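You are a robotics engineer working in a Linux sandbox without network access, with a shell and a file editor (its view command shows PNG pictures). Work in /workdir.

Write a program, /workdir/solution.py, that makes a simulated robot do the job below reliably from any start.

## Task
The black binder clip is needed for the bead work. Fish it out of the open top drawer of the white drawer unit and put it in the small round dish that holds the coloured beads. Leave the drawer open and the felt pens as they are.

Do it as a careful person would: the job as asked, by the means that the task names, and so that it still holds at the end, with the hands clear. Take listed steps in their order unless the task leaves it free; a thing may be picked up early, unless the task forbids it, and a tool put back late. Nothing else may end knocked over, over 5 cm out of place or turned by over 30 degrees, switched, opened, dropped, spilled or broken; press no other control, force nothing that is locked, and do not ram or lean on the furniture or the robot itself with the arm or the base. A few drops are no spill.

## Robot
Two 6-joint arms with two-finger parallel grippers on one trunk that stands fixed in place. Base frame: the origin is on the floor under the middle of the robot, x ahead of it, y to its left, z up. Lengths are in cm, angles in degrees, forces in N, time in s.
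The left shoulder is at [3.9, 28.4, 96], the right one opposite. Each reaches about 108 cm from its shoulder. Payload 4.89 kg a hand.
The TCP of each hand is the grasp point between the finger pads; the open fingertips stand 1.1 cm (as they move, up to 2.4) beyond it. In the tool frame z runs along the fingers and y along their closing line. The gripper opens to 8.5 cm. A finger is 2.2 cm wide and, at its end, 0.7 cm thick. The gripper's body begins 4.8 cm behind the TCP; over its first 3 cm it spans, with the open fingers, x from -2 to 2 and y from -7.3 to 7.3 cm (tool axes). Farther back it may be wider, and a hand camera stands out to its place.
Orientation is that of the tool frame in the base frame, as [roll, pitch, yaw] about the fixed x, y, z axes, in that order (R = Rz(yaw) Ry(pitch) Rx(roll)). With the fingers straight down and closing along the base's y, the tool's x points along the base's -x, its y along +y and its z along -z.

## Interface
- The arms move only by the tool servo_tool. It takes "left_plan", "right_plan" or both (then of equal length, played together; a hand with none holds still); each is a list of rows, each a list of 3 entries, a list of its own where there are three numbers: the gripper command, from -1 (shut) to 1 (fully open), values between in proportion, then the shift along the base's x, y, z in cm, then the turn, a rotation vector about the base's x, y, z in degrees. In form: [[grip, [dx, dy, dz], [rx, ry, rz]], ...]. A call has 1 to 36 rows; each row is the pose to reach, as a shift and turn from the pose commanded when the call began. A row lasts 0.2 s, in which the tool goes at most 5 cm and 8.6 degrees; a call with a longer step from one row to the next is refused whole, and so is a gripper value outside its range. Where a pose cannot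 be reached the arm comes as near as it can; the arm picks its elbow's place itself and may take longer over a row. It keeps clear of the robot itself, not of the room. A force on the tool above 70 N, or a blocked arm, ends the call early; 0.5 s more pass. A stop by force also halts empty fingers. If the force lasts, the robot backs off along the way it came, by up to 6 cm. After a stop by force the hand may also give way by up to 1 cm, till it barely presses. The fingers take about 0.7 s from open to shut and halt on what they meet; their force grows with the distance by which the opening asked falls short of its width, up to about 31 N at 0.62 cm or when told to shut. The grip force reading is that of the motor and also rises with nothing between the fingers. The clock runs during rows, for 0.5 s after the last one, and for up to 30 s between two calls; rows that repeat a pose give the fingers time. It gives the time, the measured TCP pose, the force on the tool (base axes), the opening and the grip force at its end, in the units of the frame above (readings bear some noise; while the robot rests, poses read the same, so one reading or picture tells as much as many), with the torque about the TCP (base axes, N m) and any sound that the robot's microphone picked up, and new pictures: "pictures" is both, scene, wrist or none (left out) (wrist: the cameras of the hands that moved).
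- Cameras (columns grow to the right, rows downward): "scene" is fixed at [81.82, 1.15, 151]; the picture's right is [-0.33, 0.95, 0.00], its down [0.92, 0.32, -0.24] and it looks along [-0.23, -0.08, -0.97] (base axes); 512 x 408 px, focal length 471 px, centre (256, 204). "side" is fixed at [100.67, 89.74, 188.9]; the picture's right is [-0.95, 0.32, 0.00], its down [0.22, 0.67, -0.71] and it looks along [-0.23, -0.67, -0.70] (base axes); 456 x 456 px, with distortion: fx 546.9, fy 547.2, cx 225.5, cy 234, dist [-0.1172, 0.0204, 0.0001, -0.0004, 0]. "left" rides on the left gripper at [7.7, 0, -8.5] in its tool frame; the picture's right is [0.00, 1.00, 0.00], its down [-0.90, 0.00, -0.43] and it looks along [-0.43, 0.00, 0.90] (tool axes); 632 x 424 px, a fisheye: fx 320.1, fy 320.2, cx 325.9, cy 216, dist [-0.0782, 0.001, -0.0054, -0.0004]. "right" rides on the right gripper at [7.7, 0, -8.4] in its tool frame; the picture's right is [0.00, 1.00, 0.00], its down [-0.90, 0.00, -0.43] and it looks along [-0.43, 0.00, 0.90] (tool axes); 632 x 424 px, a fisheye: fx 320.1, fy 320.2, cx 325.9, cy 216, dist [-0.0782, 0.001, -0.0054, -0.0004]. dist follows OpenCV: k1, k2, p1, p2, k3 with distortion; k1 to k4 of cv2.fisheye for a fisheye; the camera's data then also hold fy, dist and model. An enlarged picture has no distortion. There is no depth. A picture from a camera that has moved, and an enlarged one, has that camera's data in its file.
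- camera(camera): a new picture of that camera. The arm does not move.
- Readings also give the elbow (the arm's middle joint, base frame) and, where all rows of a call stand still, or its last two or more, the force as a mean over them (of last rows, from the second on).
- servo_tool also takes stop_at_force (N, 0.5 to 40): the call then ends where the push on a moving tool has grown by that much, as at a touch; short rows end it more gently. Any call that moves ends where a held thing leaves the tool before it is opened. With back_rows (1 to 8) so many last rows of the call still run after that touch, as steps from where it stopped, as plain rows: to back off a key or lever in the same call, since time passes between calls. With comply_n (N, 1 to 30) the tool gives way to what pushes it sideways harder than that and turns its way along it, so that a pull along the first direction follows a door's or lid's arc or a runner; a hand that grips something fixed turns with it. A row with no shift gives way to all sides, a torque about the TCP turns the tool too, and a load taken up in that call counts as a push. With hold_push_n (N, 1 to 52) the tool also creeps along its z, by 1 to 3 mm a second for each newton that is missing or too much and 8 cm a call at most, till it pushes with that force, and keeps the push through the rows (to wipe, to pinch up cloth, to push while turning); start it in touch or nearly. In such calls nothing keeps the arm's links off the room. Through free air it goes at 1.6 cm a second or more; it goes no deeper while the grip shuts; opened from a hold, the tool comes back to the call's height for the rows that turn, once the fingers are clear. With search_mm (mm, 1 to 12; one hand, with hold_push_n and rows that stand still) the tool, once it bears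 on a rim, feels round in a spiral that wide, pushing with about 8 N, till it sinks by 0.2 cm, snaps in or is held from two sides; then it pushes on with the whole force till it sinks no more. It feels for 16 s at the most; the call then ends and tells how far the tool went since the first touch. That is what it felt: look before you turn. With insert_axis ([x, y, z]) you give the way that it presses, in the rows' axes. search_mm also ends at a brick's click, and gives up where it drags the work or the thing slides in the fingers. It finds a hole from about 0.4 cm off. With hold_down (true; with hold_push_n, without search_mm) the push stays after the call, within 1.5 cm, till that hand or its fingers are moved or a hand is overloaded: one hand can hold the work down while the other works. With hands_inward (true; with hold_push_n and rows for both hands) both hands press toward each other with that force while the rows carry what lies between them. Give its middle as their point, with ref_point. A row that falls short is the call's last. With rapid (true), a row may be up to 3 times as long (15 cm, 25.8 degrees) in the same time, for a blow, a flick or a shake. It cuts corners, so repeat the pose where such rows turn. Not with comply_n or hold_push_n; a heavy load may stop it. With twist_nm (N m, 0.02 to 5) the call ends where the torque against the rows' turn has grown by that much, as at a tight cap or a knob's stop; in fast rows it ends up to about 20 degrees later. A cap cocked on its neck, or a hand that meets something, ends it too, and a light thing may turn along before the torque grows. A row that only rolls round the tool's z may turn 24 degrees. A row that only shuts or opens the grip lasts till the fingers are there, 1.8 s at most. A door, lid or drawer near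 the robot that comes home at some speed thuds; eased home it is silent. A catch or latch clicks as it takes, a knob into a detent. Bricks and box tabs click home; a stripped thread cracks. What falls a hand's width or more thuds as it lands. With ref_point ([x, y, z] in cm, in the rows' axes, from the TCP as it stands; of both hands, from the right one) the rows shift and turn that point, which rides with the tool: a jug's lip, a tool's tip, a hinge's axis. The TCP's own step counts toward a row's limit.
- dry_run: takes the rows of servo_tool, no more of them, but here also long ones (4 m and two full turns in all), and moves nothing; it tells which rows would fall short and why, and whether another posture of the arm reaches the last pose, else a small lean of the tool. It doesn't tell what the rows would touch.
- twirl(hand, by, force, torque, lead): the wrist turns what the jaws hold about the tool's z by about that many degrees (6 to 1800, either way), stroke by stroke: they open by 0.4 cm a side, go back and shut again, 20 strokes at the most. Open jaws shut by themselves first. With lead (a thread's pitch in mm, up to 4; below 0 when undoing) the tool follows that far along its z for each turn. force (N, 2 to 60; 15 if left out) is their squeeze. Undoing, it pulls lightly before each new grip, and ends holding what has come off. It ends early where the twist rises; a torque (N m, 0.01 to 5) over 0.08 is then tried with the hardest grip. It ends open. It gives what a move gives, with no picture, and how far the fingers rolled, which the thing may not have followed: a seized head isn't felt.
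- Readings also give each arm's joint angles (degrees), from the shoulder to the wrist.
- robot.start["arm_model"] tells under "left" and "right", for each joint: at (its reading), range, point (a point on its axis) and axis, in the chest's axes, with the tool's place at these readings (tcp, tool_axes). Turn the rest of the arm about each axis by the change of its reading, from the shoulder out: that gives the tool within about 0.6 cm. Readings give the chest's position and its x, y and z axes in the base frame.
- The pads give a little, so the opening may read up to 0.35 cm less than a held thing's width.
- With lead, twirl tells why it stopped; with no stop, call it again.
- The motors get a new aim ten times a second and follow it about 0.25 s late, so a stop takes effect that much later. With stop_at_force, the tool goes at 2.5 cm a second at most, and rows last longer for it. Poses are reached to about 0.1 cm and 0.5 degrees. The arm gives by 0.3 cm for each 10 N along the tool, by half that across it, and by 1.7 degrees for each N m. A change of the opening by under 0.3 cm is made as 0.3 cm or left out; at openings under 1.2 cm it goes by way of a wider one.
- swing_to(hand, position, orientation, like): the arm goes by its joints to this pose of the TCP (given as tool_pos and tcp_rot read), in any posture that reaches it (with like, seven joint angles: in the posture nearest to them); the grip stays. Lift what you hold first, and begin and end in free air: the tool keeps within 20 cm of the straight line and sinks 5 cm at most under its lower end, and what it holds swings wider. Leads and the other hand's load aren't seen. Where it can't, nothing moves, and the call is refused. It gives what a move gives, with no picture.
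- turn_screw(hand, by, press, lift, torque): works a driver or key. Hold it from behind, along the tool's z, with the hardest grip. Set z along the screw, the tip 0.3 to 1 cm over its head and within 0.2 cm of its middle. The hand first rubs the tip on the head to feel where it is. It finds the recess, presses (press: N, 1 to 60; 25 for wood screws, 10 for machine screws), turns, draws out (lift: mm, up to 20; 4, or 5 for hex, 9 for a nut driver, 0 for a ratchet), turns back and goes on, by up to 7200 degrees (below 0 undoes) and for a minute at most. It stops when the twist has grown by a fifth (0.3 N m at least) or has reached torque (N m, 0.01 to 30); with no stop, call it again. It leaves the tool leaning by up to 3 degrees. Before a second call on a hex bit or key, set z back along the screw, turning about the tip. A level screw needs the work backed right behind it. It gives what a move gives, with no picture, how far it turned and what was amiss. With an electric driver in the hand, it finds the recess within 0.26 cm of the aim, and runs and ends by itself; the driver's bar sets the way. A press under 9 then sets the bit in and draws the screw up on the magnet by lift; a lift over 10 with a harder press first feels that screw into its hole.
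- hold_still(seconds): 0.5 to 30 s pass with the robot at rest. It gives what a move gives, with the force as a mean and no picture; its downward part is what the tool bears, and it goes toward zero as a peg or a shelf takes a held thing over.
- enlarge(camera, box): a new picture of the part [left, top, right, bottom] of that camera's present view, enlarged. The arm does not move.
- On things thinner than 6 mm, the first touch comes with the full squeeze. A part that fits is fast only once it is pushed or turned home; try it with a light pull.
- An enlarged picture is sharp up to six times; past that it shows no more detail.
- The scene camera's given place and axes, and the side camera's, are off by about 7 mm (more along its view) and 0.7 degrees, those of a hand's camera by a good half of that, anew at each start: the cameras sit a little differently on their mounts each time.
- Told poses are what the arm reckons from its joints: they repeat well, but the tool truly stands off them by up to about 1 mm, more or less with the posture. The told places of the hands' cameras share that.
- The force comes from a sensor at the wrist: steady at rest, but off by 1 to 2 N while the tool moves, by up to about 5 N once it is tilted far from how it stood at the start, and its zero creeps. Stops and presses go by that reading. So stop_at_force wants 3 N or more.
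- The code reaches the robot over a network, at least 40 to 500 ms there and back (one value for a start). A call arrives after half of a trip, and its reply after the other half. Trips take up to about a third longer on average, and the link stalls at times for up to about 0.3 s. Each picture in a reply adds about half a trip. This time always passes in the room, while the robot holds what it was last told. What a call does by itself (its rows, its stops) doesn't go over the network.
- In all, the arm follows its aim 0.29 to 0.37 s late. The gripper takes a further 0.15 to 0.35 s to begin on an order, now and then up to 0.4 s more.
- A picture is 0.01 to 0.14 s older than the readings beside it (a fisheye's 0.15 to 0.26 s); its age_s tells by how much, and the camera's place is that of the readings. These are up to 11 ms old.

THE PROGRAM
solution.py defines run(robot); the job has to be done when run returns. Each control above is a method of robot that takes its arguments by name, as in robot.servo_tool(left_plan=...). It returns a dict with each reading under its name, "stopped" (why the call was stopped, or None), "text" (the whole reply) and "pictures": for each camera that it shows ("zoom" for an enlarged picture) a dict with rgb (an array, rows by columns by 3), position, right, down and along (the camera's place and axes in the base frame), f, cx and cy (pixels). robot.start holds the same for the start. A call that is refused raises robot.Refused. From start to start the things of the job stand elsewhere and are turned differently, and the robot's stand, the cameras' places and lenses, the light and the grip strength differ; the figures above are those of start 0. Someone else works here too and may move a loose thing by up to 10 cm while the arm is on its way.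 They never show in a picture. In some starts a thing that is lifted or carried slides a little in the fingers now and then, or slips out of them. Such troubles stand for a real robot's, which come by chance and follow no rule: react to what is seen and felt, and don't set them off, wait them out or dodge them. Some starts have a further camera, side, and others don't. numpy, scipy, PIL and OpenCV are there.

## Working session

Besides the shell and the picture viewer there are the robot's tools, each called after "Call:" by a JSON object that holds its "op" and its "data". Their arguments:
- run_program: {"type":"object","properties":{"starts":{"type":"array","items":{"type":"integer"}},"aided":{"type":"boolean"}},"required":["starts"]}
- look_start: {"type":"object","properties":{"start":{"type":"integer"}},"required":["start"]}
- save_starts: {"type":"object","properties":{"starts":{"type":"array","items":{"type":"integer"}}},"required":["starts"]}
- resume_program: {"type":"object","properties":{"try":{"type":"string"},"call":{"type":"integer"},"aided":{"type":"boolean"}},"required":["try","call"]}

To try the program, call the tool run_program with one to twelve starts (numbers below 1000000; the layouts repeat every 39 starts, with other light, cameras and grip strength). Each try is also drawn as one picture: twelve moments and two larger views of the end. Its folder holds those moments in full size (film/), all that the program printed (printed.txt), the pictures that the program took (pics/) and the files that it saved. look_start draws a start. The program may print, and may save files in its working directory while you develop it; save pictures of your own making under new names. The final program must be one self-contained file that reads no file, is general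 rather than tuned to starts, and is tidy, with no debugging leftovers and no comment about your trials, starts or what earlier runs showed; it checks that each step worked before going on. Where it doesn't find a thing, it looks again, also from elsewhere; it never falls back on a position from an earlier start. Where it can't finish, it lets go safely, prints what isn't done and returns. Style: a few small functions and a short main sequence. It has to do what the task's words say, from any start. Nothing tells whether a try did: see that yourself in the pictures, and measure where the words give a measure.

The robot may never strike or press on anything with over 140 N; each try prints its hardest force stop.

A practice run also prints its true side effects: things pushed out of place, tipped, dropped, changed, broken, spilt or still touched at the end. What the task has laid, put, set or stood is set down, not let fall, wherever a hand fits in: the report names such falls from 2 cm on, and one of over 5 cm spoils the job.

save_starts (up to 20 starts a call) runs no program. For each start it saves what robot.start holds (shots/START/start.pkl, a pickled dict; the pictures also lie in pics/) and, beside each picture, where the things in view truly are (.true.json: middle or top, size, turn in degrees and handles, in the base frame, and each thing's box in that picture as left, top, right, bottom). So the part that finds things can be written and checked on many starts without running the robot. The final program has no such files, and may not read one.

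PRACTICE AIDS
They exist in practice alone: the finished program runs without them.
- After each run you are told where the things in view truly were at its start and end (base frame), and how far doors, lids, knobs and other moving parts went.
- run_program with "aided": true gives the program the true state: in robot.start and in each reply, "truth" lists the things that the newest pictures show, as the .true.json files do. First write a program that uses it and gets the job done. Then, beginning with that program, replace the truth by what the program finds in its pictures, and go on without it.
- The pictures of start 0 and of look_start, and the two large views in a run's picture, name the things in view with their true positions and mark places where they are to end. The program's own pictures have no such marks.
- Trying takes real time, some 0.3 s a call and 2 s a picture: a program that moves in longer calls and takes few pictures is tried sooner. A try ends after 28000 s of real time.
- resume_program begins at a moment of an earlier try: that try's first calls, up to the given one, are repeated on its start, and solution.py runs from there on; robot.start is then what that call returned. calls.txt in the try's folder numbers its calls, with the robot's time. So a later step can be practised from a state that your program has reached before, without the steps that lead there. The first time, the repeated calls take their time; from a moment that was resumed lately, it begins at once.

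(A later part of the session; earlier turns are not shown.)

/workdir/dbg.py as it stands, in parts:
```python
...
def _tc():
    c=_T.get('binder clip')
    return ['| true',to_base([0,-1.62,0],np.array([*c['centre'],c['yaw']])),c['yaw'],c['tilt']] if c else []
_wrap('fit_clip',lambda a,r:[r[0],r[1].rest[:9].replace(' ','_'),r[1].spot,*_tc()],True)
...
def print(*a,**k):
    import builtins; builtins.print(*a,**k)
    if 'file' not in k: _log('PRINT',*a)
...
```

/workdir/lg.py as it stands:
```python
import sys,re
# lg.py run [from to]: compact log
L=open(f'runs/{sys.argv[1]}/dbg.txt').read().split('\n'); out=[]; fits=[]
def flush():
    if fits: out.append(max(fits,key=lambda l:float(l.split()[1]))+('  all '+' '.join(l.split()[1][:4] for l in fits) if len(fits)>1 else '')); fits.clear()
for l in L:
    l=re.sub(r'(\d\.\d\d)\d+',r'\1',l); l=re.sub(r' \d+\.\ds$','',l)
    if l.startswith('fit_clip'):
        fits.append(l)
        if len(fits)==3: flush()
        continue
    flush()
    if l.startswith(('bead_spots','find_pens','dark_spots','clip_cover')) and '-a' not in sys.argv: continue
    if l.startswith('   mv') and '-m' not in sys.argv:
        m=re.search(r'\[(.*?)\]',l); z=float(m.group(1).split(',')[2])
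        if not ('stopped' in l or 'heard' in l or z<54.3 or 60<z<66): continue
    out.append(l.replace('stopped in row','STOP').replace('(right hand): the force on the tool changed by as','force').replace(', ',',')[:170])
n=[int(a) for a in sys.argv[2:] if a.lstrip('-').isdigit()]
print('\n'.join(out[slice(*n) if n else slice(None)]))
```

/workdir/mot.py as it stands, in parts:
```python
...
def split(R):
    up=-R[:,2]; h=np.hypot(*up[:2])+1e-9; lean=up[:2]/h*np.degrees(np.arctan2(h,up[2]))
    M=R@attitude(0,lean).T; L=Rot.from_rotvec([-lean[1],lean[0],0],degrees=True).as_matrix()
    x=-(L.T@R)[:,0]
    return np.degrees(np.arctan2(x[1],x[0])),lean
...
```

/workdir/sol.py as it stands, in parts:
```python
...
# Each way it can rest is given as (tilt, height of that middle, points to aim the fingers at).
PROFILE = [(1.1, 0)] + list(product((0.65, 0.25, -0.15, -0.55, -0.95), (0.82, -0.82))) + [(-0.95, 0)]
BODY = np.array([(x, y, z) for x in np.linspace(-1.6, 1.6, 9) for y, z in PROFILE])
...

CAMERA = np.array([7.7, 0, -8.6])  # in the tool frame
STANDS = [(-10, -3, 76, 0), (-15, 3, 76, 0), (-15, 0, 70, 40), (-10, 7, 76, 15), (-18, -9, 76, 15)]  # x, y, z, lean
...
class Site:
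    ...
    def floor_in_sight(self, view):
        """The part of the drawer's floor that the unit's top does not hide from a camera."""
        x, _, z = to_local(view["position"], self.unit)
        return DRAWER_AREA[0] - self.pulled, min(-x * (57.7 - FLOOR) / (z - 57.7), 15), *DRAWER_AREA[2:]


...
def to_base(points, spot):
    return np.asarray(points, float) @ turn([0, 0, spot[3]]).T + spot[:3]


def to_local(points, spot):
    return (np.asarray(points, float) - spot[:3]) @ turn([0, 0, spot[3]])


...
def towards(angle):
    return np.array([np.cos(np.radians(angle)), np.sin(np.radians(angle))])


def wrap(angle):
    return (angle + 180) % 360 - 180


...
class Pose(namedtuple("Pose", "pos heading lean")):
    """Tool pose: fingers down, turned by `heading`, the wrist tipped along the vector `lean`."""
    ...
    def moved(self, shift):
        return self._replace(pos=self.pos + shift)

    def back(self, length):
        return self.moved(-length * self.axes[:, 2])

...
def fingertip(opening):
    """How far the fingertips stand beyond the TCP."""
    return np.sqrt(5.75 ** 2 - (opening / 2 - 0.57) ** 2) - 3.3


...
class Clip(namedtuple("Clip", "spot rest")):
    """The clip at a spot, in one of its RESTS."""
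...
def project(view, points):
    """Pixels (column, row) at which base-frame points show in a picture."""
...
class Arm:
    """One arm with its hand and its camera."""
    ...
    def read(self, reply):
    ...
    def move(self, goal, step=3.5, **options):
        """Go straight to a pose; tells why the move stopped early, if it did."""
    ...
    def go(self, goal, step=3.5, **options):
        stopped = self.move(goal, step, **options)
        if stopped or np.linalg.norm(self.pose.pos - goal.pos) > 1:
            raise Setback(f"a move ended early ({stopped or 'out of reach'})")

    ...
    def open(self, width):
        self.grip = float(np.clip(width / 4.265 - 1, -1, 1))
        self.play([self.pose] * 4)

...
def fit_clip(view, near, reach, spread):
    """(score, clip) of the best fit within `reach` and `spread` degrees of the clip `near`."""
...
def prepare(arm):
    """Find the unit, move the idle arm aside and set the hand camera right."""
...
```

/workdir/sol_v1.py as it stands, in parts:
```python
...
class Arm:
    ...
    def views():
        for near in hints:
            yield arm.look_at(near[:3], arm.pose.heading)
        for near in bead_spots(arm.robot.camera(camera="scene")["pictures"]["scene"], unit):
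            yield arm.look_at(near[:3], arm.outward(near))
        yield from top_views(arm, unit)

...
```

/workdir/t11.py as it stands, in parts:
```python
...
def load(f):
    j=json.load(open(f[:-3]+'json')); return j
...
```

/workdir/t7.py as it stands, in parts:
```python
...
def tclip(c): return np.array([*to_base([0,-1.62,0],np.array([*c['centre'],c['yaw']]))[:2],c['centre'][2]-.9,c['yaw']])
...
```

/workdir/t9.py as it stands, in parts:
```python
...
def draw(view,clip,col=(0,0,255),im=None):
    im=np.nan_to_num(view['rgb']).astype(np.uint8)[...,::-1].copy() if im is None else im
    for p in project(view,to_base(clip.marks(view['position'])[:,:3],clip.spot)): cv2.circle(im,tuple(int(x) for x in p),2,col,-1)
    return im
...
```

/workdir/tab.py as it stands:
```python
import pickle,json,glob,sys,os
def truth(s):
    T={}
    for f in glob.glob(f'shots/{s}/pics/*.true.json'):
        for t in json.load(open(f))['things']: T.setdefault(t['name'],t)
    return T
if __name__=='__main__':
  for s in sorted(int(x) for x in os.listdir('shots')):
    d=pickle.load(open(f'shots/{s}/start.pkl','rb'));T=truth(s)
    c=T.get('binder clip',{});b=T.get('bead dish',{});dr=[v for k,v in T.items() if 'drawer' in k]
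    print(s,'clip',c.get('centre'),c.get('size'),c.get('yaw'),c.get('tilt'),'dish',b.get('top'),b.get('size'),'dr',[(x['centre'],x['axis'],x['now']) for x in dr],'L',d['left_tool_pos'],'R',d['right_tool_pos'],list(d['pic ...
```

Call:
{"op": "run_program", "data": {"starts": [1,3,4,22], "aided": true}}

```text
start 1: the program ran to its end; ended at 158 s after 106 calls; force stops 0; side effects: none; picture: runs/013_start1/film.png
truly, at the start (base frame, cm): binder clip middle [76.2, 3.0, 49.9], turned 165.0 degrees; bead dish top [100.5, -12.6, 60.4], turned -3.0 degrees; eraser middle [90.0, 44.0, 75.6], turned -60.0 degrees; orange felt pen middle [60.8, 10.3, 49.5], turned -168.0 degrees; pink felt pen middle [57.8, 10.3, 49.5], turned -168.0 degrees; purple felt pen middle [63.8, 10.3, 49.5], turned -168.0 degrees; teal felt pen middle [66.8, 10.3, 49.5], turned -168.0 degrees; brown felt pen middle [69.8, 10.3, 49.5], turned -168.0 degrees
truly, at the end (base frame, cm): binder clip middle [100.8, -12.5, 62.3], turned 109.0 degrees; bead dish top [100.7, -12.5, 60.4], turned -3.0 degrees; wooden bead middle [99.6, -13.3, 61.0], turned -2.0 degrees; bead dish middle [100.7, -12.5, 61.6], turned -3.0 degrees; wooden bead middle [99.5, -11.6, 61.0], turned -3.0 degrees; wooden bead middle [101.1, -14.0, 61.0], turned -3.0 degrees; wooden bead middle [101.2, -11.1, 61.0], turned -3.0 degrees; wooden bead middle [102.6, -12.5, 61.0], turned 0.0 degrees; cover of the winter sticker book middle [98.0, 14.0, 61.0], turned to -0.0 degrees (shut 0.0, open 183.0); winter sticker book middle [98.0, 14.0, 60.5], turned -86.0 degrees; brown washi tape middle [124.0, -4.0, 60.7], turned -31.0 degrees; white washi tape middle [122.0, 3.0, 60.7], turned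 -50.0 degrees; orange washi tape middle [124.0, 10.0, 60.7], turned -43.0 degrees; scrap of backing paper middle [76.0, 72.0, 75.1], its own corners [[74.4, 74.5, 75.2], [73.1, 72.7, 75.2], [77.6, 69.5, 75.3], [78.9, 71.3, 75.3]], 100% lying open; top drawer unit drawer middle [70.8, 5.0, 50.3], slid to 29.96 (shut 0.0, open 45.5); scrap of backing paper middle [73.5, 76.5, 75.1], its own corners [[71.5, 78.1, 75.2], [72.4, 74.2, 75.2], [75.5, 74.9, 75.1], [74.7, 78.8, 75.1]], 100% lying open
truly, parts that move: top drawer unit drawer slides from 0 (shut) to 455 (open) mm: 300 at the start, 299.6 to 300 on the way, 299.6 at the end; cover of the winter sticker book turns from 0 (shut) to 183 (open) degrees: -0 at the start, -0 to -0 on the way, -0 at the end; middle drawer unit drawer slides from 0 (shut) to 455 (open) mm: 0 at the start, 0 to 0 on the way, 0 at the end
Setback: the fingers did not close on the clip as planned.
Setback: a move ended early (stopped in row 8 (right hand): the held thing left the tool; the commanded pose is now the measured one).

start 3: the program ran to its end; ended at 109 s after 68 calls; force stops 0; side effects: none; picture: runs/013_start3/film.png
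truly, at the start (base frame, cm): binder clip middle [45.7, -58.1, 49.9], turned 82.0 degrees; bead dish top [68.9, -84.6, 60.4], turned 40.0 degrees; top drawer unit drawer middle [50.1, -43.0, 50.3], slid to 30.0 (shut 0.0, open 45.5); eraser middle [91.2, -29.0, 75.6], turned -105.0 degrees; brown felt pen cap middle [49.8, -42.0, 49.5], turned 145.0 degrees
truly, at the end (base frame, cm): binder clip middle [68.9, -84.5, 62.3], turned 81.0 degrees; bead dish top [68.8, -84.5, 60.4], turned 40.0 degrees; bead dish middle [68.8, -84.5, 61.6], turned 40.0 degrees; wooden bead middle [70.1, -85.4, 61.0], turned 40.0 degrees; wooden bead middle [68.4, -86.0, 61.0], turned 40.0 degrees; wooden bead middle [70.0, -83.5, 61.0], turned 40.0 degrees; wooden bead middle [67.3, -84.6, 61.0], turned 40.0 degrees; wooden bead middle [68.2, -83.1, 61.0], turned 40.0 degrees; brown washi tape middle [81.3, -87.0, 60.7], turned -76.0 degrees; white washi tape middle [84.9, -80.6, 60.7], turned -95.0 degrees; orange washi tape middle [91.2, -77.1, 60.7], turned -88.0 degrees; purple washi tape middle [94.8, -70.7, 60.7], turned -132.0 degrees; cover of the winter sticker book middle [75.7, -55.8, 61.0], turned to -0.0 degrees (shut 0.0, open 183.0); winter sticker book middle [75.7, -55.8, 60.5], turned -131.0 degrees
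truly, parts that move: top drawer unit drawer slides from 0 (shut) to 455 (open) mm: 300 at the start, 300 to 300 on the way, 300 at the end; cover of the winter sticker book turns from 0 (shut) to 183 (open) degrees: -0 at the start, -0 to -0 on the way, -0 at the end; middle drawer unit drawer slides from 0 (shut) to 455 (open) mm: 0 at the start, 0 to 0 on the way, 0 at the end; pedal bin lid turns from 0 (shut) to 94 (open) degrees: -0 at the start, -0 to -0 on the way, -0 at the end

start 4: the program ran to its end; ended at 336 s after 278 calls; force stops 0; side effects: none; picture: runs/013_start4/film.png
truly, at the start (base frame, cm): binder clip middle [56.4, -3.9, 49.9], turned -90.0 degrees; bead dish top [87.2, -10.0, 60.4], turned -124.0 degrees; eraser middle [90.0, 44.0, 75.6], turned -60.0 degrees; pink felt pen middle [57.8, 10.3, 49.5], turned -168.0 degrees; orange felt pen middle [60.8, 10.3, 49.5], turned -168.0 degrees; purple felt pen middle [63.8, 10.3, 49.5], turned -168.0 degrees; teal felt pen middle [66.8, 10.3, 49.5], turned -168.0 degrees; brown felt pen middle [69.8, 10.3, 49.5], turned -168.0 degrees; wooden bead middle [86.3, -11.3, 61.0], turned -124.0 degrees; pink felt pen cap middle [57.9, 5.5, 49.5], turned -170.0 degrees; orange felt pen cap middle [60.9, 5.5, 49.5], turned -170.0 degrees; wooden bead middle [85.7, -9.6, 61.0], turned -124.0 degrees; purple felt pen cap middle [63.9, 5.5, 49.5], turned -170.0 degrees
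truly, at the end (base frame, cm): binder clip middle [56.4, -2.2, 49.9], turned -85.0 degrees; bead dish top [87.2, -10.0, 60.4], turned -124.0 degrees; orange felt pen cap middle [60.9, 5.5, 49.5], turned -170.0 degrees; purple felt pen cap middle [63.9, 5.5, 49.5], turned -170.0 degrees; pink felt pen cap middle [57.9, 5.5, 49.5], turned -170.0 degrees; teal felt pen cap middle [66.9, 5.5, 49.5], turned -170.0 degrees; top drawer unit drawer middle [70.8, 5.0, 50.3], slid to 30.0 (shut 0.0, open 45.5); brown felt pen cap middle [69.9, 5.5, 49.5], turned -170.0 degrees; orange felt pen middle [60.8, 10.3, 49.5], turned -168.0 degrees; purple felt pen middle [63.8, 10.3, 49.5], turned -168.0 degrees; wooden bead middle [85.7, -9.6, 61.0], turned -124.0 degrees; pink felt pen middle [57.8, 10.3, 49.5], turned -168.0 degrees; teal felt pen middle [66.8, 10.3, 49.5], turned -168.0 degrees; wooden bead middle [87.2, -8.5, 61.0], turned -124.0 degrees; wooden bead middle [86.3, -11.3, 61.0], turned -124.0 degrees; brown felt pen middle [69.8, 10.3, 49.5], turned -168.0 degrees
truly, parts that move: top drawer unit drawer slides from 0 (shut) to 455 (open) mm: 300 at the start, 300 to 300 on the way, 300 at the end; cover of the winter sticker book turns from 0 (shut) to 183 (open) degrees: -0 at the start, -0 to -0 on the way, -0 at the end
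Setback: the fingers did not close on the clip as planned.
Setback: the fingers did not close on the clip as planned.
Setback: the fingers did not close on the clip as planned.
Setback: the fingers did not close on the clip as planned.
Setback: the fingers did not close on the clip as planned.
Setback: the fingers did not close on the clip as planned.
Setback: the fingers did not close on the clip as planned.
Setback: the fingers did not close on the clip as planned.
Setback: the fingers did not close on the clip as planned.
Setback: the fingers did not close on the clip as planned.
Not done: the clip is not in the dish.

start 22: the program ran to its end; ended at 140 s after 121 calls; force stops 0; side effects: none; picture: runs/013_start22/film.png
truly, at the start (base frame, cm): binder clip middle [70.1, -13.1, 49.9], turned 36.0 degrees; bead dish top [85.8, -6.4, 60.4], turned -36.0 degrees; eraser middle [90.0, 39.0, 75.6], turned -60.0 degrees; sticky notes middle [101.0, 38.0, 75.5], turned -82.0 degrees; teal felt pen middle [66.8, 5.3, 49.5], turned -168.0 degrees; brown felt pen middle [69.8, 5.3, 49.5], turned -168.0 degrees; purple felt pen middle [63.8, 5.3, 49.5], turned -168.0 degrees; orange felt pen middle [60.8, 5.3, 49.5], turned -168.0 degrees; pink felt pen middle [57.8, 5.3, 49.5], turned -168.0 degrees; wooden bead middle [85.3, -4.9, 61.0], turned -36.0 degrees; cover of the winter sticker book middle [98.0, 9.0, 61.0], turned to -0.0 degrees (shut 0.0, open 183.0); planner cover middle [95.0, 53.4, 76.6], turned to -0.0 degrees (shut 0.0, open 178.0); winter sticker book middle [98.0, 9.0, 60.5], turned -86.0 degrees; wooden bead middle [84.2, -6.4, 61.0], turned -36.0 degrees; top drawer unit drawer middle [70.8, 0.0, 50.3], slid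 to 30.0 (shut 0.0, open 45.5); disc-bound planner middle [95.0, 54.3, 76.0], turned -90.0 degrees
truly, at the end (base frame, cm): binder clip middle [85.8, -6.6, 62.3], turned 33.0 degrees; bead dish top [85.8, -6.4, 60.4], turned -36.0 degrees; bead dish middle [85.8, -6.4, 61.6], turned -36.0 degrees; wooden bead middle [87.1, -5.5, 61.0], turned -36.0 degrees; wooden bead middle [87.0, -7.3, 61.0], turned -36.0 degrees; wooden bead middle [85.3, -4.9, 61.0], turned -36.0 degrees; wooden bead middle [85.3, -7.9, 61.0], turned -36.0 degrees; wooden bead middle [84.2, -6.4, 61.0], turned -36.0 degrees; cover of the winter sticker book middle [98.0, 9.0, 61.0], turned to -0.0 degrees (shut 0.0, open 183.0); winter sticker book middle [98.0, 9.0, 60.5], turned -86.0 degrees; top drawer unit drawer middle [70.8, 0.0, 50.3], slid to 30.0 (shut 0.0, open 45.5); brown felt pen cap middle [69.9, 0.5, 49.5], turned -170.0 degrees; brown felt pen middle [69.8, 5.3, 49.5], turned -168.0 degrees; teal felt pen cap middle [66.9, 0.5, 49.5], turned -170.0 degrees; teal felt pen middle [66.8, 5.3, 49.5], turned -168.0 degrees; purple felt pen cap middle [63.9, 0.5, 49.5], turned -170.0 degrees
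truly, parts that move: cover of the winter sticker book turns from 0 (shut) to 183 (open) degrees: -0 at the start, -0 to -0 on the way, -0 at the end; planner cover turns from 0 (shut) to 178 (open) degrees: -0 at the start, -0 to -0 on the way, -0 at the end; top drawer unit drawer slides from 0 (shut) to 455 (open) mm: 300 at the start, 300 to 300 on the way, 300 at the end
Setback: the clip is no longer where it was seen.
Setback: the clip is no longer where it was seen.
Setback: the clip is no longer where it was seen.
Setback: the fingers did not close on the clip as planned.
```

```bash
cd /workdir && for s in 1 3 22; do echo "== $s"; python3 lg.py 013_start$s; done; echo == 4; python3 lg.py 013_start4 0 32
```

```text
== 1
find_unit [80.74,6.86,0.0,0.49]
refine_unit [80.34,4.91,0.0,-0.01]
fit_rim 0.93 [100.64,-12.55,60.0,0.0] | true [0]
darkest_patch 0.49
fit_clip 0.81 flat [76.6, 4.46, 49.0, 164.0] | true [76.62, 4.56, 49.9] 165.0 0  all 0.81 0.31 0.40
plan_grasp None
plan_shift [76.34,4.18,51.85] h 389 p -20 r 0 w 3.43 op 5.03 gap 1.41 c 2.58 -> [71.84,-1.82,51.9] [-17.49,-9.7]
fit_clip 0.75 flat [76.5, 4.41, 49.0, 164.0] | true [76.62, 4.56, 49.9] 165.0 0
   mv t 35.5 [76.23,4.09,51.81] w 5.0 F [-1.1,0.1,0.3] 
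   mv t 37.7 [76.49,4.21,52.96] w 0.0 F [-1.1,0.4,1.2] STOP 2 (right hand): the held thing left the tool; the comma
   mv t 40.0 [76.48,4.21,52.93] w 5.08 F [-0.5,0.2,0.0] 
PRINT Setback: the fingers did not close on the clip as planned.
fit_rim 0.55 [100.54,-12.65,60.0,0.0] | true [0]
darkest_patch 0.47
fit_clip 0.81 flat [77.9, 3.26, 49.0, 144.0] | true [77.93, 3.33, 49.9] 145.0 0  all 0.81 0.44 0.40
plan_grasp None
plan_shift [77.37,2.98,51.82] h 384 p -30 r 0 w 3.8 op 5.0 gap 1.79 c 2.48 -> [72.87,-1.52,51.87] [-27.41,-12.2]
fit_clip 0.69 flat [77.75, 3.21, 49.0, 142.0] | true [77.93, 3.33, 49.9] 145.0 0
   mv t 67.1 [77.18,2.92,51.87] w 5.05 F [-1.9,0.3,0.4] 
   mv t 69.4 [77.18,2.91,51.9] w 3.89 F [-2.0,0.4,0.7] 
   mv t 76.8 [71.71,-2.03,53.96] w 3.89 F [-1.6,0.0,0.4] 
   mv t 79.3 [72.8,-1.54,51.94] w 3.89 F [-1.9,0.4,0.3] 
   mv t 81.4 [72.91,-1.51,51.94] w 4.56 F [-1.4,0.0,0.2] 
fit_clip 0.73 flat [73.65, -1.19, 49.0, 144.0] | true [73.63, -1.07, 49.9] 145.0 0  all 0.73 0.33 0.40
plan_grasp [73.47,-1.19,51.98] h 54 p -10 r 4 w 3.2 op 4.52 gap 1.58 c 0.75
fit_clip 0.81 flat [73.65, -1.24, 49.0, 144.0] | true [73.63, -1.07, 49.9] 145.0 0
   mv t 105.8 [73.44,-1.21,52.06] w 4.51 F [-0.4,0.1,-0.2] 
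   mv t 108.1 [73.45,-1.21,52.08] w 3.24 F [-0.1,-0.1,0.1] 
   mv t 110.4 [71.38,-2.5,64.83] w 0.0 F [-0.5,0.0,0.0] STOP 8 (right hand): the held thing left the tool; the comma
PRINT Setback: a move ended early (STOP 8 (right hand): the held thing left the tool; the commanded pose is now the measured one).
fit_rim 0.44 [100.64,-12.5,60.0,0.0] | true [0]
darkest_patch 0.34
fit_clip 0.79 flat [72.77, -4.54, 49.0, 105.0] | true [72.86, -4.48, 49.9] 105.0 0  all 0.79 0.50 0.36
plan_grasp [72.92,-4.5,51.64] h 15 p 0 r 0 w 3.2 op 4.4 gap 1.39 c 0.06
fit_clip 0.89 flat [72.72, -4.39, 49.0, 105.0] | true [72.86, -4.48, 49.9] 105.0 0
   mv t 134.3 [72.86,-4.32,51.65] w 4.4 F [0.4,-0.1,-0.4] 
   mv t 136.6 [72.86,-4.32,51.67] w 3.21 F [0.6,0.1,-0.2] 
plan_release [101.41,-12.23,65.15] 17.32 [-23.8,-7.32]
fit_rim 0.67 [100.59,-12.65,60.0,0.0] | true [0]
   mv t 148.9 [100.94,-12.47,66.26] w 3.21 F [-1.1,0.6,-0.5] STOP 6 force muc
fit_rim 0.56 [100.79,-12.55,60.0,0.0] | true [0]
fit_rim 0.46 [100.74,-12.5,60.0,0.0] | true [0]
darkest_patch 0.25

== 3
find_unit [54.55,-49.1,0.0,-43.84]
refine_unit [57.15,-49.6,0.0,-44.59]
fit_rim 0.83 [69.04,-84.56,60.0,0.0] | true [0]
darkest_patch 0.42
fit_clip 0.76 flat [47.45, -58.05, 49.0, 81.0] | true [47.3, -58.33, 49.9] 82.0 0  all 0.76 0.40 0.41
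plan_grasp None
plan_shift [46.23,-55.64,51.69] h 81 p 50 r 0 w 2.05 op 6.25 gap 0.61 c 9.2 -> [43.23,-46.64,51.74] [7.82,49.38]
fit_clip 0.75 flat [47.15, -58.2, 49.0, 80.0] | true [47.3, -58.33, 49.9] 82.0 0
   mv t 37.3 [46.32,-53.52,53.55] w 6.19 F [0.0,-0.1,-0.7] 
   mv t 39.5 [45.97,-55.79,51.72] w 6.19 F [0.2,0.1,-0.9] 
   mv t 42.0 [46.04,-55.71,51.75] w 2.28 F [2.0,1.8,-0.2] 
   mv t 50.7 [43.48,-44.86,53.42] w 2.28 F [0.2,0.1,-1.2] 
   mv t 53.4 [43.33,-46.62,51.78] w 2.28 F [0.3,-0.1,0.1] STOP 8 force muc
   mv t 55.4 [43.34,-46.62,51.79] w 2.93 F [0.2,-0.1,-0.5] 
   mv t 57.5 [43.66,-44.33,53.71] w 2.93 F [-0.1,-0.5,-1.1] 
fit_clip 0.77 flat [43.09, -48.69, 49.0, 77.0] | true [42.98, -48.86, 49.9] 77.0 0  all 0.77 0.40 0.46
plan_grasp [43.24,-48.73,51.64] h -13 p 0 r 0 w 3.2 op 4.4 gap 1.91 c 0.01
fit_clip 0.89 flat [42.99, -48.74, 49.0, 77.0] | true [42.98, -48.86, 49.9] 77.0 0
   mv t 83.2 [43.16,-48.81,51.62] w 4.41 F [0.1,0.0,0.1] 
   mv t 85.5 [43.16,-48.81,51.62] w 3.19 F [0.4,-0.1,0.7] 
plan_release [69.79,-84.77,64.52] -14.02 [0.05,0.19]
fit_rim 0.56 [68.99,-84.56,60.0,0.0] | true [0]
   mv t 98.2 [69.81,-84.81,64.55] w 3.19 F [0.1,0.4,0.3] 
fit_rim 0.54 [68.94,-84.46,60.0,0.0] | true [0]
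   mv t 100.9 [69.82,-84.77,64.47] w 3.88 F [0.2,0.0,0.0] 
fit_rim 0.75 [68.89,-84.56,60.0,0.0] | true [0]
darkest_patch 0.24

== 22
find_unit [81.06,-0.1,0.0,-0.81]
refine_unit [80.36,-0.2,0.0,-0.56]
fit_rim 0.76 [85.81,-6.43,60.0,0.0] | true [0]
darkest_patch 0.5
fit_clip 0.21 flat [83.78, 14.85, 49.0, -1.0] | true [71.05, -14.41, 49.9] 36.0 0  all 0.21 0.20 0.14
fit_clip 0.85 flat [70.83, -14.15, 49.0, 35.0] | true [71.05, -14.41, 49.9] 36.0 0  all 0.85 0.43 0.46
plan_grasp None
plan_shift [68.9,-11.4,51.88] h 305 p -10 r 0 w 1.3 op 2.5 gap 1.88 c 1.68 -> [68.9,-5.4,51.93] [-5.74,8.19]
fit_clip 0.37 flat [70.73, -13.95, 49.0, 36.0] | true [71.05, -14.41, 49.9] 36.0 0
PRINT Setback: the clip is no longer where it was seen.
fit_rim 0.62 [85.81,-6.43,60.0,0.0] | true [0]
darkest_patch 0.5
fit_clip 0.21 flat [83.74, 14.9, 49.0, 0.0] | true [71.05, -14.41, 49.9] 36.0 0  all 0.21 0.18 0.15
fit_clip 0.83 flat [70.79, -14.15, 49.0, 35.0] | true [71.05, -14.41, 49.9] 36.0 0  all 0.83 0.40 0.46
plan_grasp None
plan_shift [68.86,-11.4,51.88] h 305 p -10 r 0 w 1.3 op 2.5 gap 1.88 c 1.68 -> [65.86,-5.4,51.93] [-5.74,8.19]
fit_clip 0.37 flat [70.74, -13.9, 49.0, 37.0] | true [71.05, -14.41, 49.9] 36.0 0
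PRINT Setback: the clip is no longer where it was seen.
fit_rim 0.64 [85.81,-6.43,60.0,0.0] | true [0]
darkest_patch 0.49
fit_clip 0.20 flat [83.43, 14.85, 49.0, -1.0] | true [71.05, -14.41, 49.9] 36.0 0  all 0.20 0.15 0.14
fit_clip 0.85 flat [70.83, -14.15, 49.0, 35.0] | true [71.05, -14.41, 49.9] 36.0 0  all 0.85 0.43 0.46
plan_grasp None
plan_shift [68.9,-11.4,51.88] h 305 p -10 r 0 w 1.3 op 2.5 gap 1.88 c 1.68 -> [68.9,-5.4,51.93] [-5.74,8.19]
fit_clip 0.38 flat [70.83, -14.15, 49.0, 36.0] | true [71.05, -14.41, 49.9] 36.0 0
PRINT Setback: the clip is no longer where it was seen.
fit_rim 0.62 [85.76,-6.38,60.0,0.0] | true [0]
darkest_patch 0.5
fit_clip 0.21 flat [83.77, 14.85, 49.0, 0.0] | true [71.05, -14.41, 49.9] 36.0 0  all 0.21 0.20 0.15
fit_clip 0.83 flat [70.82, -14.15, 49.0, 35.0] | true [71.05, -14.41, 49.9] 36.0 0  all 0.83 0.40 0.47
plan_grasp None
plan_shift [68.9,-11.4,51.88] h 305 p -10 r 0 w 1.3 op 2.5 gap 1.88 c 1.68 -> [65.9,-5.4,51.93] [-5.74,8.19]
fit_clip 0.40 flat [70.87, -14.2, 49.0, 36.0] | true [71.05, -14.41, 49.9] 36.0 0
   mv t 90.1 [68.94,-11.36,51.86] w 2.44 F [-0.1,0.5,0.0] 
   mv t 92.2 [68.93,-11.36,51.85] w 0.0 F [0.0,0.2,-0.1] 
   mv t 94.3 [68.93,-11.36,51.85] w 2.48 F [-0.3,0.2,-0.2] 
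PRINT Setback: the fingers did not close on the clip as planned.
fit_rim 0.62 [85.76,-6.43,60.0,0.0] | true [0]
darkest_patch 0.5
fit_clip 0.25 flat [83.71, 14.85, 49.0, -1.0] | true [69.37, -7.29, 49.9] 37.0 0  all 0.25 0.21 0.14
fit_clip 0.79 flat [69.21, -7.1, 49.0, 37.0] | true [69.37, -7.29, 49.9] 37.0 0  all 0.79 0.56 0.41
plan_grasp [69.3,-7.22,51.64] h -53 p 0 r 0 w 3.2 op 4.4 gap 2.31 c 0.27
fit_clip 0.85 flat [69.21, -7.1, 49.0, 37.0] | true [69.37, -7.29, 49.9] 37.0 0
   mv t 117.7 [69.33,-7.23,51.61] w 4.4 F [0.3,0.5,0.5] 
   mv t 119.6 [69.33,-7.23,51.62] w 3.2 F [0.0,0.5,0.9] 
plan_release [86.21,-7.06,64.5] -55.96 [0.08,0.42]
fit_rim 0.51 [85.86,-6.43,60.0,0.0] | true [0]
   mv t 129.4 [86.29,-7.07,64.53] w 3.2 F [-0.8,0.4,-0.2] 
fit_rim 0.47 [85.71,-6.23,60.0,0.0] | true [0]
   mv t 131.6 [86.28,-7.07,64.53] w 3.88 F [-0.7,0.6,-0.3] 
fit_rim 0.74 [85.76,-6.38,60.0,0.0] | true [0]
darkest_patch 0.23

== 4
find_unit [81.68,4.5,0.0,-0.5]
refine_unit [80.08,5.0,0.0,-0.25]
fit_rim 0.85 [87.03,-9.97,60.0,0.0] | true [0]
darkest_patch 0.42
fit_clip 0.15 flat [85.23, 20.05, 49.0, 2.0] | true [54.78, -3.9, 49.9] -90.0 0  all 0.15 0.15 0.15
fit_clip 0.17 on_its_en [80.63, 21.15, 49.0, -40.0] | true [54.78, -3.9, 49.9] -90.0 0  all 0.14 0.15 0.17
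fit_clip 0.20 on_its_en [84.78, -9.95, 49.0, 0.0] | true [54.78, -3.9, 49.9] -90.0 0  all 0.17 0.18 0.20
fit_clip 0.62 flat [54.41, -3.75, 49.0, -89.0] | true [54.78, -3.9, 49.9] -90.0 0  all 0.62 0.47 0.46
plan_grasp None
plan_shift [57.77,-3.7,51.88] h 1 p 10 r 0 w 1.3 op 2.5 gap 2.61 c 1.55 -> [65.27,-3.7,51.93] [10.0,0.17]
   mv t 29.3 [59.66,-3.64,62.68] w 2.53 F [-0.3,0.6,0.1] 
fit_clip 0.73 flat [54.31, -3.8, 49.0, -90.0] | true [54.78, -3.9, 49.9] -90.0 0
   mv t 34.5 [57.72,-3.7,51.89] w 2.53 F [0.2,0.8,-0.7] 
   mv t 36.5 [57.75,-3.71,52.0] w 0.0 F [0.0,0.2,3.7] 
   mv t 38.5 [57.76,-3.72,51.99] w 2.49 F [-1.0,0.2,3.9] 
PRINT Setback: the fingers did not close on the clip as planned.
fit_rim 0.66 [86.98,-9.92,60.0,0.0] | true [0]
darkest_patch 0.42
fit_clip 0.18 flat [85.23, 20.1, 49.0, 1.0] | true [54.78, -2.67, 49.9] -91.0 0  all 0.18 0.11 0.15
fit_clip 0.18 flat [82.33, 19.7, 49.0, 91.0] | true [54.78, -2.67, 49.9] -91.0 0  all 0.18 0.15 0.18
fit_clip 0.18 flat [82.18, -11.75, 49.0, 90.0] | true [54.78, -2.67, 49.9] -91.0 0  all 0.18 0.18 0.15
fit_clip 0.68 flat [54.47, -2.55, 49.0, -92.0] | true [54.78, -2.67, 49.9] -91.0 0  all 0.68 0.46 0.44
plan_grasp None
plan_shift [57.83,-2.67,51.88] h -2 p 10 r 0 w 1.3 op 2.5 gap 2.91 c 1.56 -> [63.83,-4.17,51.93] [9.99,-0.35]
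fit_clip 0.69 flat [54.67, -2.6, 49.0, -92.0] | true [54.78, -2.67, 49.9] -91.0 0
   mv t 66.3 [58.03,-2.69,51.93] w 2.49 F [0.0,0.1,-0.2] 
   mv t 68.5 [58.03,-2.7,51.97] w 0.0 F [0.1,0.0,1.0] 
   mv t 70.5 [58.03,-2.7,51.88] w 2.49 F [-0.3,0.3,0.0] 
PRINT Setback: the fingers did not close on the clip as planned.
fit_rim 0.66 [86.98,-9.97,60.0,0.0] | true [0]
darkest_patch 0.43
fit_clip 0.18 flat [83.25, 20.7, 49.0, 8.0] | true [54.68, -3.26, 49.9] -88.0 0  all 0.18 0.17 0.15
```

```bash
cd /workdir && rm -f m.png && cat > t13.py <<'E'
import pickle,glob,sys,numpy as np,cv2
from sol import *
from t9 import draw
# t13.py run idx...: best fit_clip views with overlay
ims=[]
for arg in sys.argv[1:]:
    run,idx=arg.split(':'); L=[x for x in pickle.load(open(f'runs/{run}/views.pkl','rb')) if x[0]=='fit_clip' and x[3][1][1]=='flat' and x[3][0]>0.3]
    for i in idx.split(','):
        n,v,a,r,T=L[int(i)]; v=dict(v,rgb=v['rgb'].astype(np.float32))
        im=np.nan_to_num(255*(v['rgb']/255)**.6).astype(np.uint8)[...,::-1].copy(); im=draw(v,Clip(*r[1]),im=im)
        s=440/max(im.shape[:2]); im=cv2.resize(im,None,fx=s,fy=s,interpolation=cv2.INTER_AREA); o=np.zeros((440,440,3),np.uint8); o[:im.shape[0],:im.shape[1]]=im
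        cv2.putText(o,f'{run} {i} {r[0]:.2f} '+str(to_local(v['position'],r[1][0]).round()),(3,12),0,.45,(0,255,255),1); ims.append(o)
        c=T.get('binder clip')
print(c)
while len(ims)%3: ims.append(0*ims[0])
cv2.imwrite('m.png',np.vstack([np.hstack(ims[i:i+3]) for i in range(0,len(ims),3)]))
E
python3 t13.py 013_start4:0,1 013_start22:1 013_start3:0,1 013_start1:1
```

```text
{'name': 'binder clip', 'centre': [76.2, 3.0, 49.9], 'size': [3.2, 5.3, 1.7], 'yaw': 165.0, 'tilt': 0, 'foot_top_z': [49.0, 50.7]}
```

View /workdir/m.png

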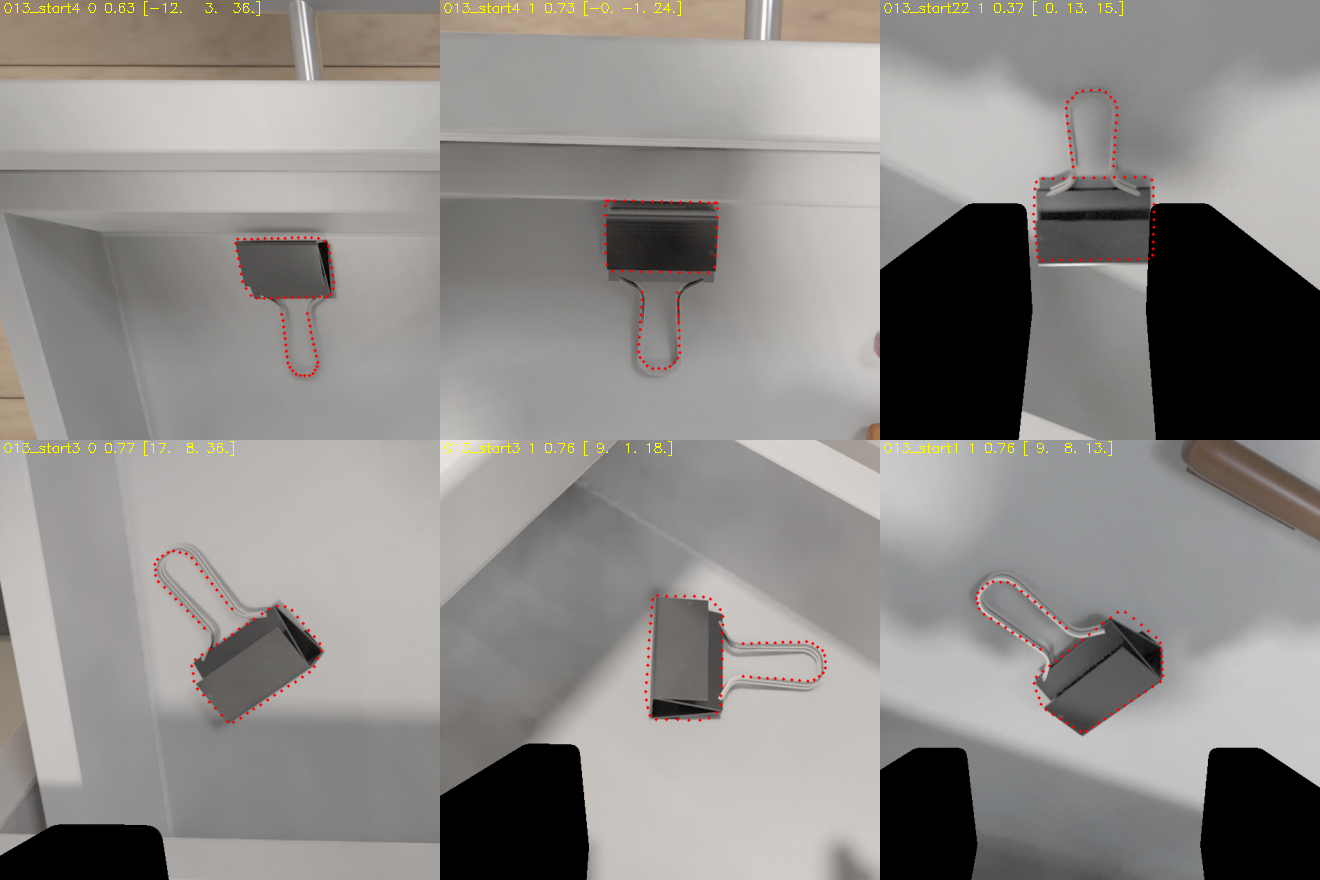

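```bash
cd /workdir && rm -f m.png && cat > t14.py <<'E'
import pickle,glob,sys,numpy as np,cv2
from sol import *
from t7 import tclip
ims=[]
for run,i,xs in (('013_start3',1,(1.6,0.6)),('013_start1',1,(1.6,0.6))):
    L=[x for x in pickle.load(open(f'runs/{run}/views.pkl','rb')) if x[0]=='fit_clip' and x[3][1][1]=='flat' and x[3][0]>0.3]
    n,v,a,r,T=L[i]; v=dict(v,rgb=v['rgb'].astype(np.float32)); t=tclip(T['binder clip']); t[2]=49
    print(t,r[1][0],v['rgb'].shape)
    for X in xs:
        ys,zs=np.meshgrid(np.arange(-2,4.6,.01),np.arange(2.6,-1,-.01))
        px=project(v,to_base(np.stack([ys*0+X,ys,zs],-1),t)).astype(np.float32)
        im=cv2.remap(np.nan_to_num(v['rgb']),px,None,cv2.INTER_CUBIC).clip(0,255); im=(255*(im/255)**.55).astype(np.uint8)[...,::-1].copy()
        for y in range(-1,5): cv2.line(im,((y+2)*100,0),((y+2)*100,360),(0,255,0),1)
        for z in (0,1,2): cv2.line(im,(0,260-z*100),(660,260-z*100),(0,255,0),1)
        ims.append(im)
cv2.imwrite('m.png',np.vstack([np.hstack(ims[i:i+2]) for i in range(0,len(ims),2)]))
E
python3 t14.py
```

```text
[ 47.30423427 -58.32546042  49.          82.        ] [ 47.14797383 -58.20138424  49.          80.        ] (632, 632, 3)
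[ 76.61928685   4.56479984  49.         165.        ] [ 76.50336348   4.40850846  49.         164.        ] (632, 632, 3)
```

View /workdir/m.png

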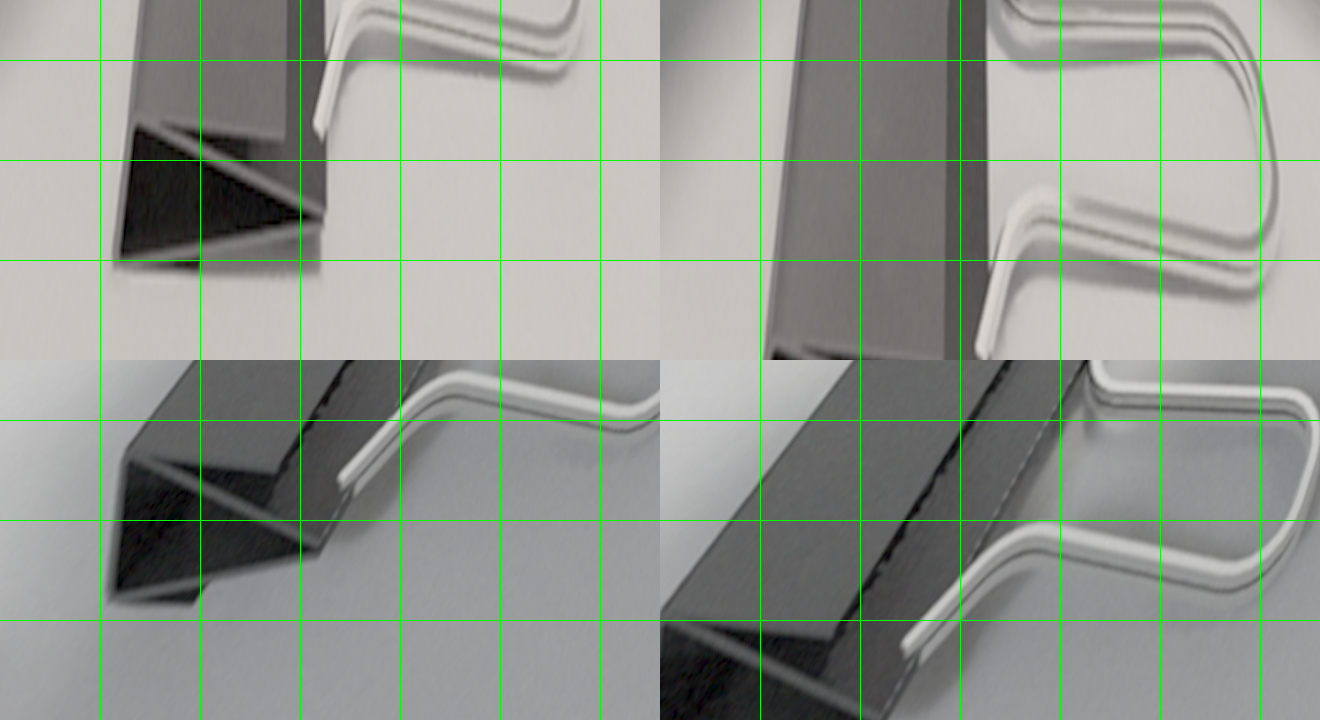

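```bash
cd /workdir && python3 - <<'E'
s=open('sol.py').read()
i=s.index('PROFILE ='); j=s.index('CAMERA =')
s=s[:i]+'''PROFILE = [(1.2, -0.28), (0.8, 0.45), (0.3, 0.5), (-0.2, 0.6), (-0.68, 0.72), (-0.74, 0.2), (-0.8, -0.3),
           (-0.87, -0.82), (-0.3, -0.82), (0.25, -0.82), (0.8, -0.8)]
BODY = np.array([(x, y, z) for x in np.linspace(-1.6, 1.6, 9) for y, z in PROFILE])
HANDLES = np.array([(x * side, y, -0.12 - 0.125 * y) for side in (1, -1)
                    for x, y in [(0.53, 1.7), (0.65, 3.8), (0.3, 4.2)][::side]])
RESTS = {"flat": ([0, 0, 0], 0.85, [(0, 0, 0.4), (0, 0.4, 0.4), (0, -0.4, 0.4), (0, 0.8, 0.4)]),
         "on its back": ([96, 0, 0], 0.78, [(0, 0.3, 0), (0.9, 0.3, 0), (-0.9, 0.3, 0), (0, 3, -0.5)]),
         "on its end": ([0, 90, 0], 1.6, [(-1, 0, 0), (0, 3, -0.5)])}

'''+s[j:]
open('sol.py','w').write(s)
E
cat > t15.py <<'E'
import pickle,glob,sys,time,numpy as np,cv2,sol
from sol import *
from t7 import tclip
V=[]
for f in sorted(glob.glob('runs/01[3-9]*/views.pkl')+glob.glob('runs/0[2-9]*/views.pkl')):
    for n,v,a,r,T in pickle.load(open(f,'rb')):
        if n=='fit_clip' and r[1][1]=='flat' and 'binder clip' in T and T['binder clip']['tilt']==0:
            t=tclip(T['binder clip']); t[2]=49
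            if np.linalg.norm(r[1][0][:2]-t[:2])<1 and not any(np.allclose(v['position'],w[1]['position'],atol=.5) and w[0]==f[5:-10] for w in V): V.append((f[5:-10],dict(v,rgb=v['rgb'].astype(np.float32)),r,t))
E=[]
for f,v,r,t in V:
    sc,c=fit_clip(v,Clip(r[1][0],'flat'),1,15); e=to_local(c.spot[:3],t)[:2]; cam=to_local(v['position'],t); E.append([sc,*e])
    if '-q' not in sys.argv: print(f,'%.2f->%.2f'%(r[0],sc),'old',to_local(r[1][0][:3],t)[:2].round(2),'new',e.round(2),'yaw',round(wrap(c.spot[3]-t[3])),'cam',cam.round())
print(np.mean(E,0).round(3),np.std(E,0).round(3),np.min(E,0).round(2),np.max(E,0).round(2))
E
python3 t15.py
```

```text
013_start1 0.81->0.82 old [-0.01  0.11] new [-0.07 -0.06] yaw 2 cam [13.  6. 35.]
013_start1 0.76->0.78 old [0.07 0.18] new [-0.15 -0.14] yaw 0 cam [ 9.  8. 13.]
013_start1 0.70->0.75 old [0.08 0.2 ] new [-0.12 -0.3 ] yaw -1 cam [ 7. 12. 11.]
013_start1 0.81->0.78 old [-0.12  0.13] new [-0.18 -0.22] yaw 0 cam [ 1. 10. 15.]
013_start1 0.90->0.90 old [0.12 0.11] new [ 0.11 -0.14] yaw 0 cam [ 0.  7. 17.]
013_start22 0.85->0.83 old [-0.02  0.34] new [-0.05  0.05] yaw -1 cam [-0. 14. 35.]
013_start22 0.37->0.39 old [0.01 0.56] new [-0.02  0.09] yaw -1 cam [ 0. 14. 15.]
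013_start22 0.85->0.86 old [-0.01  0.26] new [-0.01  0.01] yaw 0 cam [ 0.  8. 17.]
013_start3 0.77->0.79 old [ 0.29 -0.1 ] new [ 0.16 -0.27] yaw 1 cam [18.  8. 36.]
013_start3 0.76->0.82 old [0.1  0.17] new [0.02 0.06] yaw 1 cam [ 9.  1. 18.]
013_start3 0.90->0.90 old [0.12 0.02] new [ 0.12 -0.19] yaw 0 cam [-0.  7. 18.]
013_start4 0.63->0.63 old [-0.15 -0.37] new [-0.1  -0.52] yaw -1 cam [-12.   2.  36.]
013_start4 0.73->0.70 old [-0.1  -0.47] new [-0.1  -0.52] yaw 0 cam [-0. -2. 24.]
013_start4 0.70->0.74 old [-0.06 -0.11] new [-0.16 -0.16] yaw -2 cam [-0. -2. 19.]
013_start4 0.73->0.70 old [-0.17 -0.41] new [-0.16 -0.26] yaw -1 cam [-0. -1. 24.]
013_start4 0.73->0.69 old [-0.05 -0.13] new [-0.1  -0.48] yaw 0 cam [-0. -2. 24.]
013_start4 0.69->0.74 old [-0.08 -0.07] new [-0.14 -0.12] yaw -3 cam [-0. -3. 19.]
013_start4 0.70->0.76 old [-0.18 -0.32] new [-0.12 -0.17] yaw 0 cam [-0. -2. 19.]
013_start4 0.92->0.90 old [-0.06 -0.07] new [-0.07 -0.22] yaw 1 cam [ 2.  2. 20.]
013_start4 0.73->0.74 old [-0.12 -0.17] new [-0.08 -0.28] yaw -1 cam [-0. -2. 24.]
[ 0.761 -0.061 -0.193] [0.112 0.095 0.173] [ 0.39 -0.18 -0.52] [0.9  0.16 0.09]
```

```bash
cd /workdir && sed -i 's/\[0,-1.62,0\]/[0,-1.72,0]/' t7.py dbg.py && sed -i 's/(0.65, 3.8), (0.3, 4.2)/(0.65, 3.85), (0.3, 4.28)/' sol.py && cat sol.py > solution.py && cat >> solution.py <<'E'

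def run(robot):
    arm=Arm(robot,'right'); site=prepare(arm)
    def tc():
        r=robot.camera(camera='right')
        for c in r['truth']:
            if c['name']=='binder clip': return np.array([*to_base([0,-1.72,0],np.array([*c['centre'],c['yaw']]))[:2],49,c['yaw']]),c
    def test(name,x,y,head,pitch,op,w,tip):
        t,_=tc(); h=t[3]+head
        p=Pose(to_base([x,y,0],t),h,pitch*towards(h)); ax=p.axes
        low=1.1*abs(ax[2,0])
        p=p.moved([0,0,tip+low]).back(fingertip(w))
        arm.open(op); arm.go(p.back(5)); arm.go(p.back(1.5),1); st=arm.move(p,.3,stop_at_force=4)
        e=arm.pose.pos[2]-p.pos[2]
        arm.open(0); w0=arm.width; f=robot.hold_still(seconds=.5)['right_contact_force']; q=arm.pose
        t1,_=tc()
        s2=arm.move(q.back(2),1); w1=arm.width; _,c=tc()
        arm.move(q,.4,stop_at_force=4); arm.open(op); arm.move(q.back(9),1.5)
        print(name,'tip',tip,'stop',bool(st),'dz %.2f'%e,'w',w0,w1,'F',f,'moved',to_local(t1[:3],t)[:2].round(2),round(wrap(t1[3]-t[3])),'z',c['centre'][2],'tilt',c['tilt'],flush=True)
    t,_=tc()
    if t[3]<0: pass
    test('handle',0,2.6,90,0,2.5,1.3,0.15)
    test('handle',0,2.6,90,0,2.5,1.3,0.15)
    test('handle',0,2.6,90,0,2.5,1.3,0.05)
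    test('handle',0,3.2,90,0,2.5,1.3,-0.1)
    test('frontback',0,0.15,0,0,3.4,2.0,0.75)
    test('frontback',0,0.15,0,0,3.4,2.0,0.6)
    test('frontback-off',1.6,0.15,0,0,3.4,2.0,0.7)
    test('frontback-off',2.0,0.15,0,0,3.4,2.0,0.28)
    test('frontback-pitch',0.8,0.15,0,20,3.4,2.0,0.28)
    test('square-fwd',0,1.2,90,0,4.4,3.2,0.28)
    test('square-fwd',0,1.5,90,0,4.4,3.2,0.28)
E
```

```text
(no output)
```

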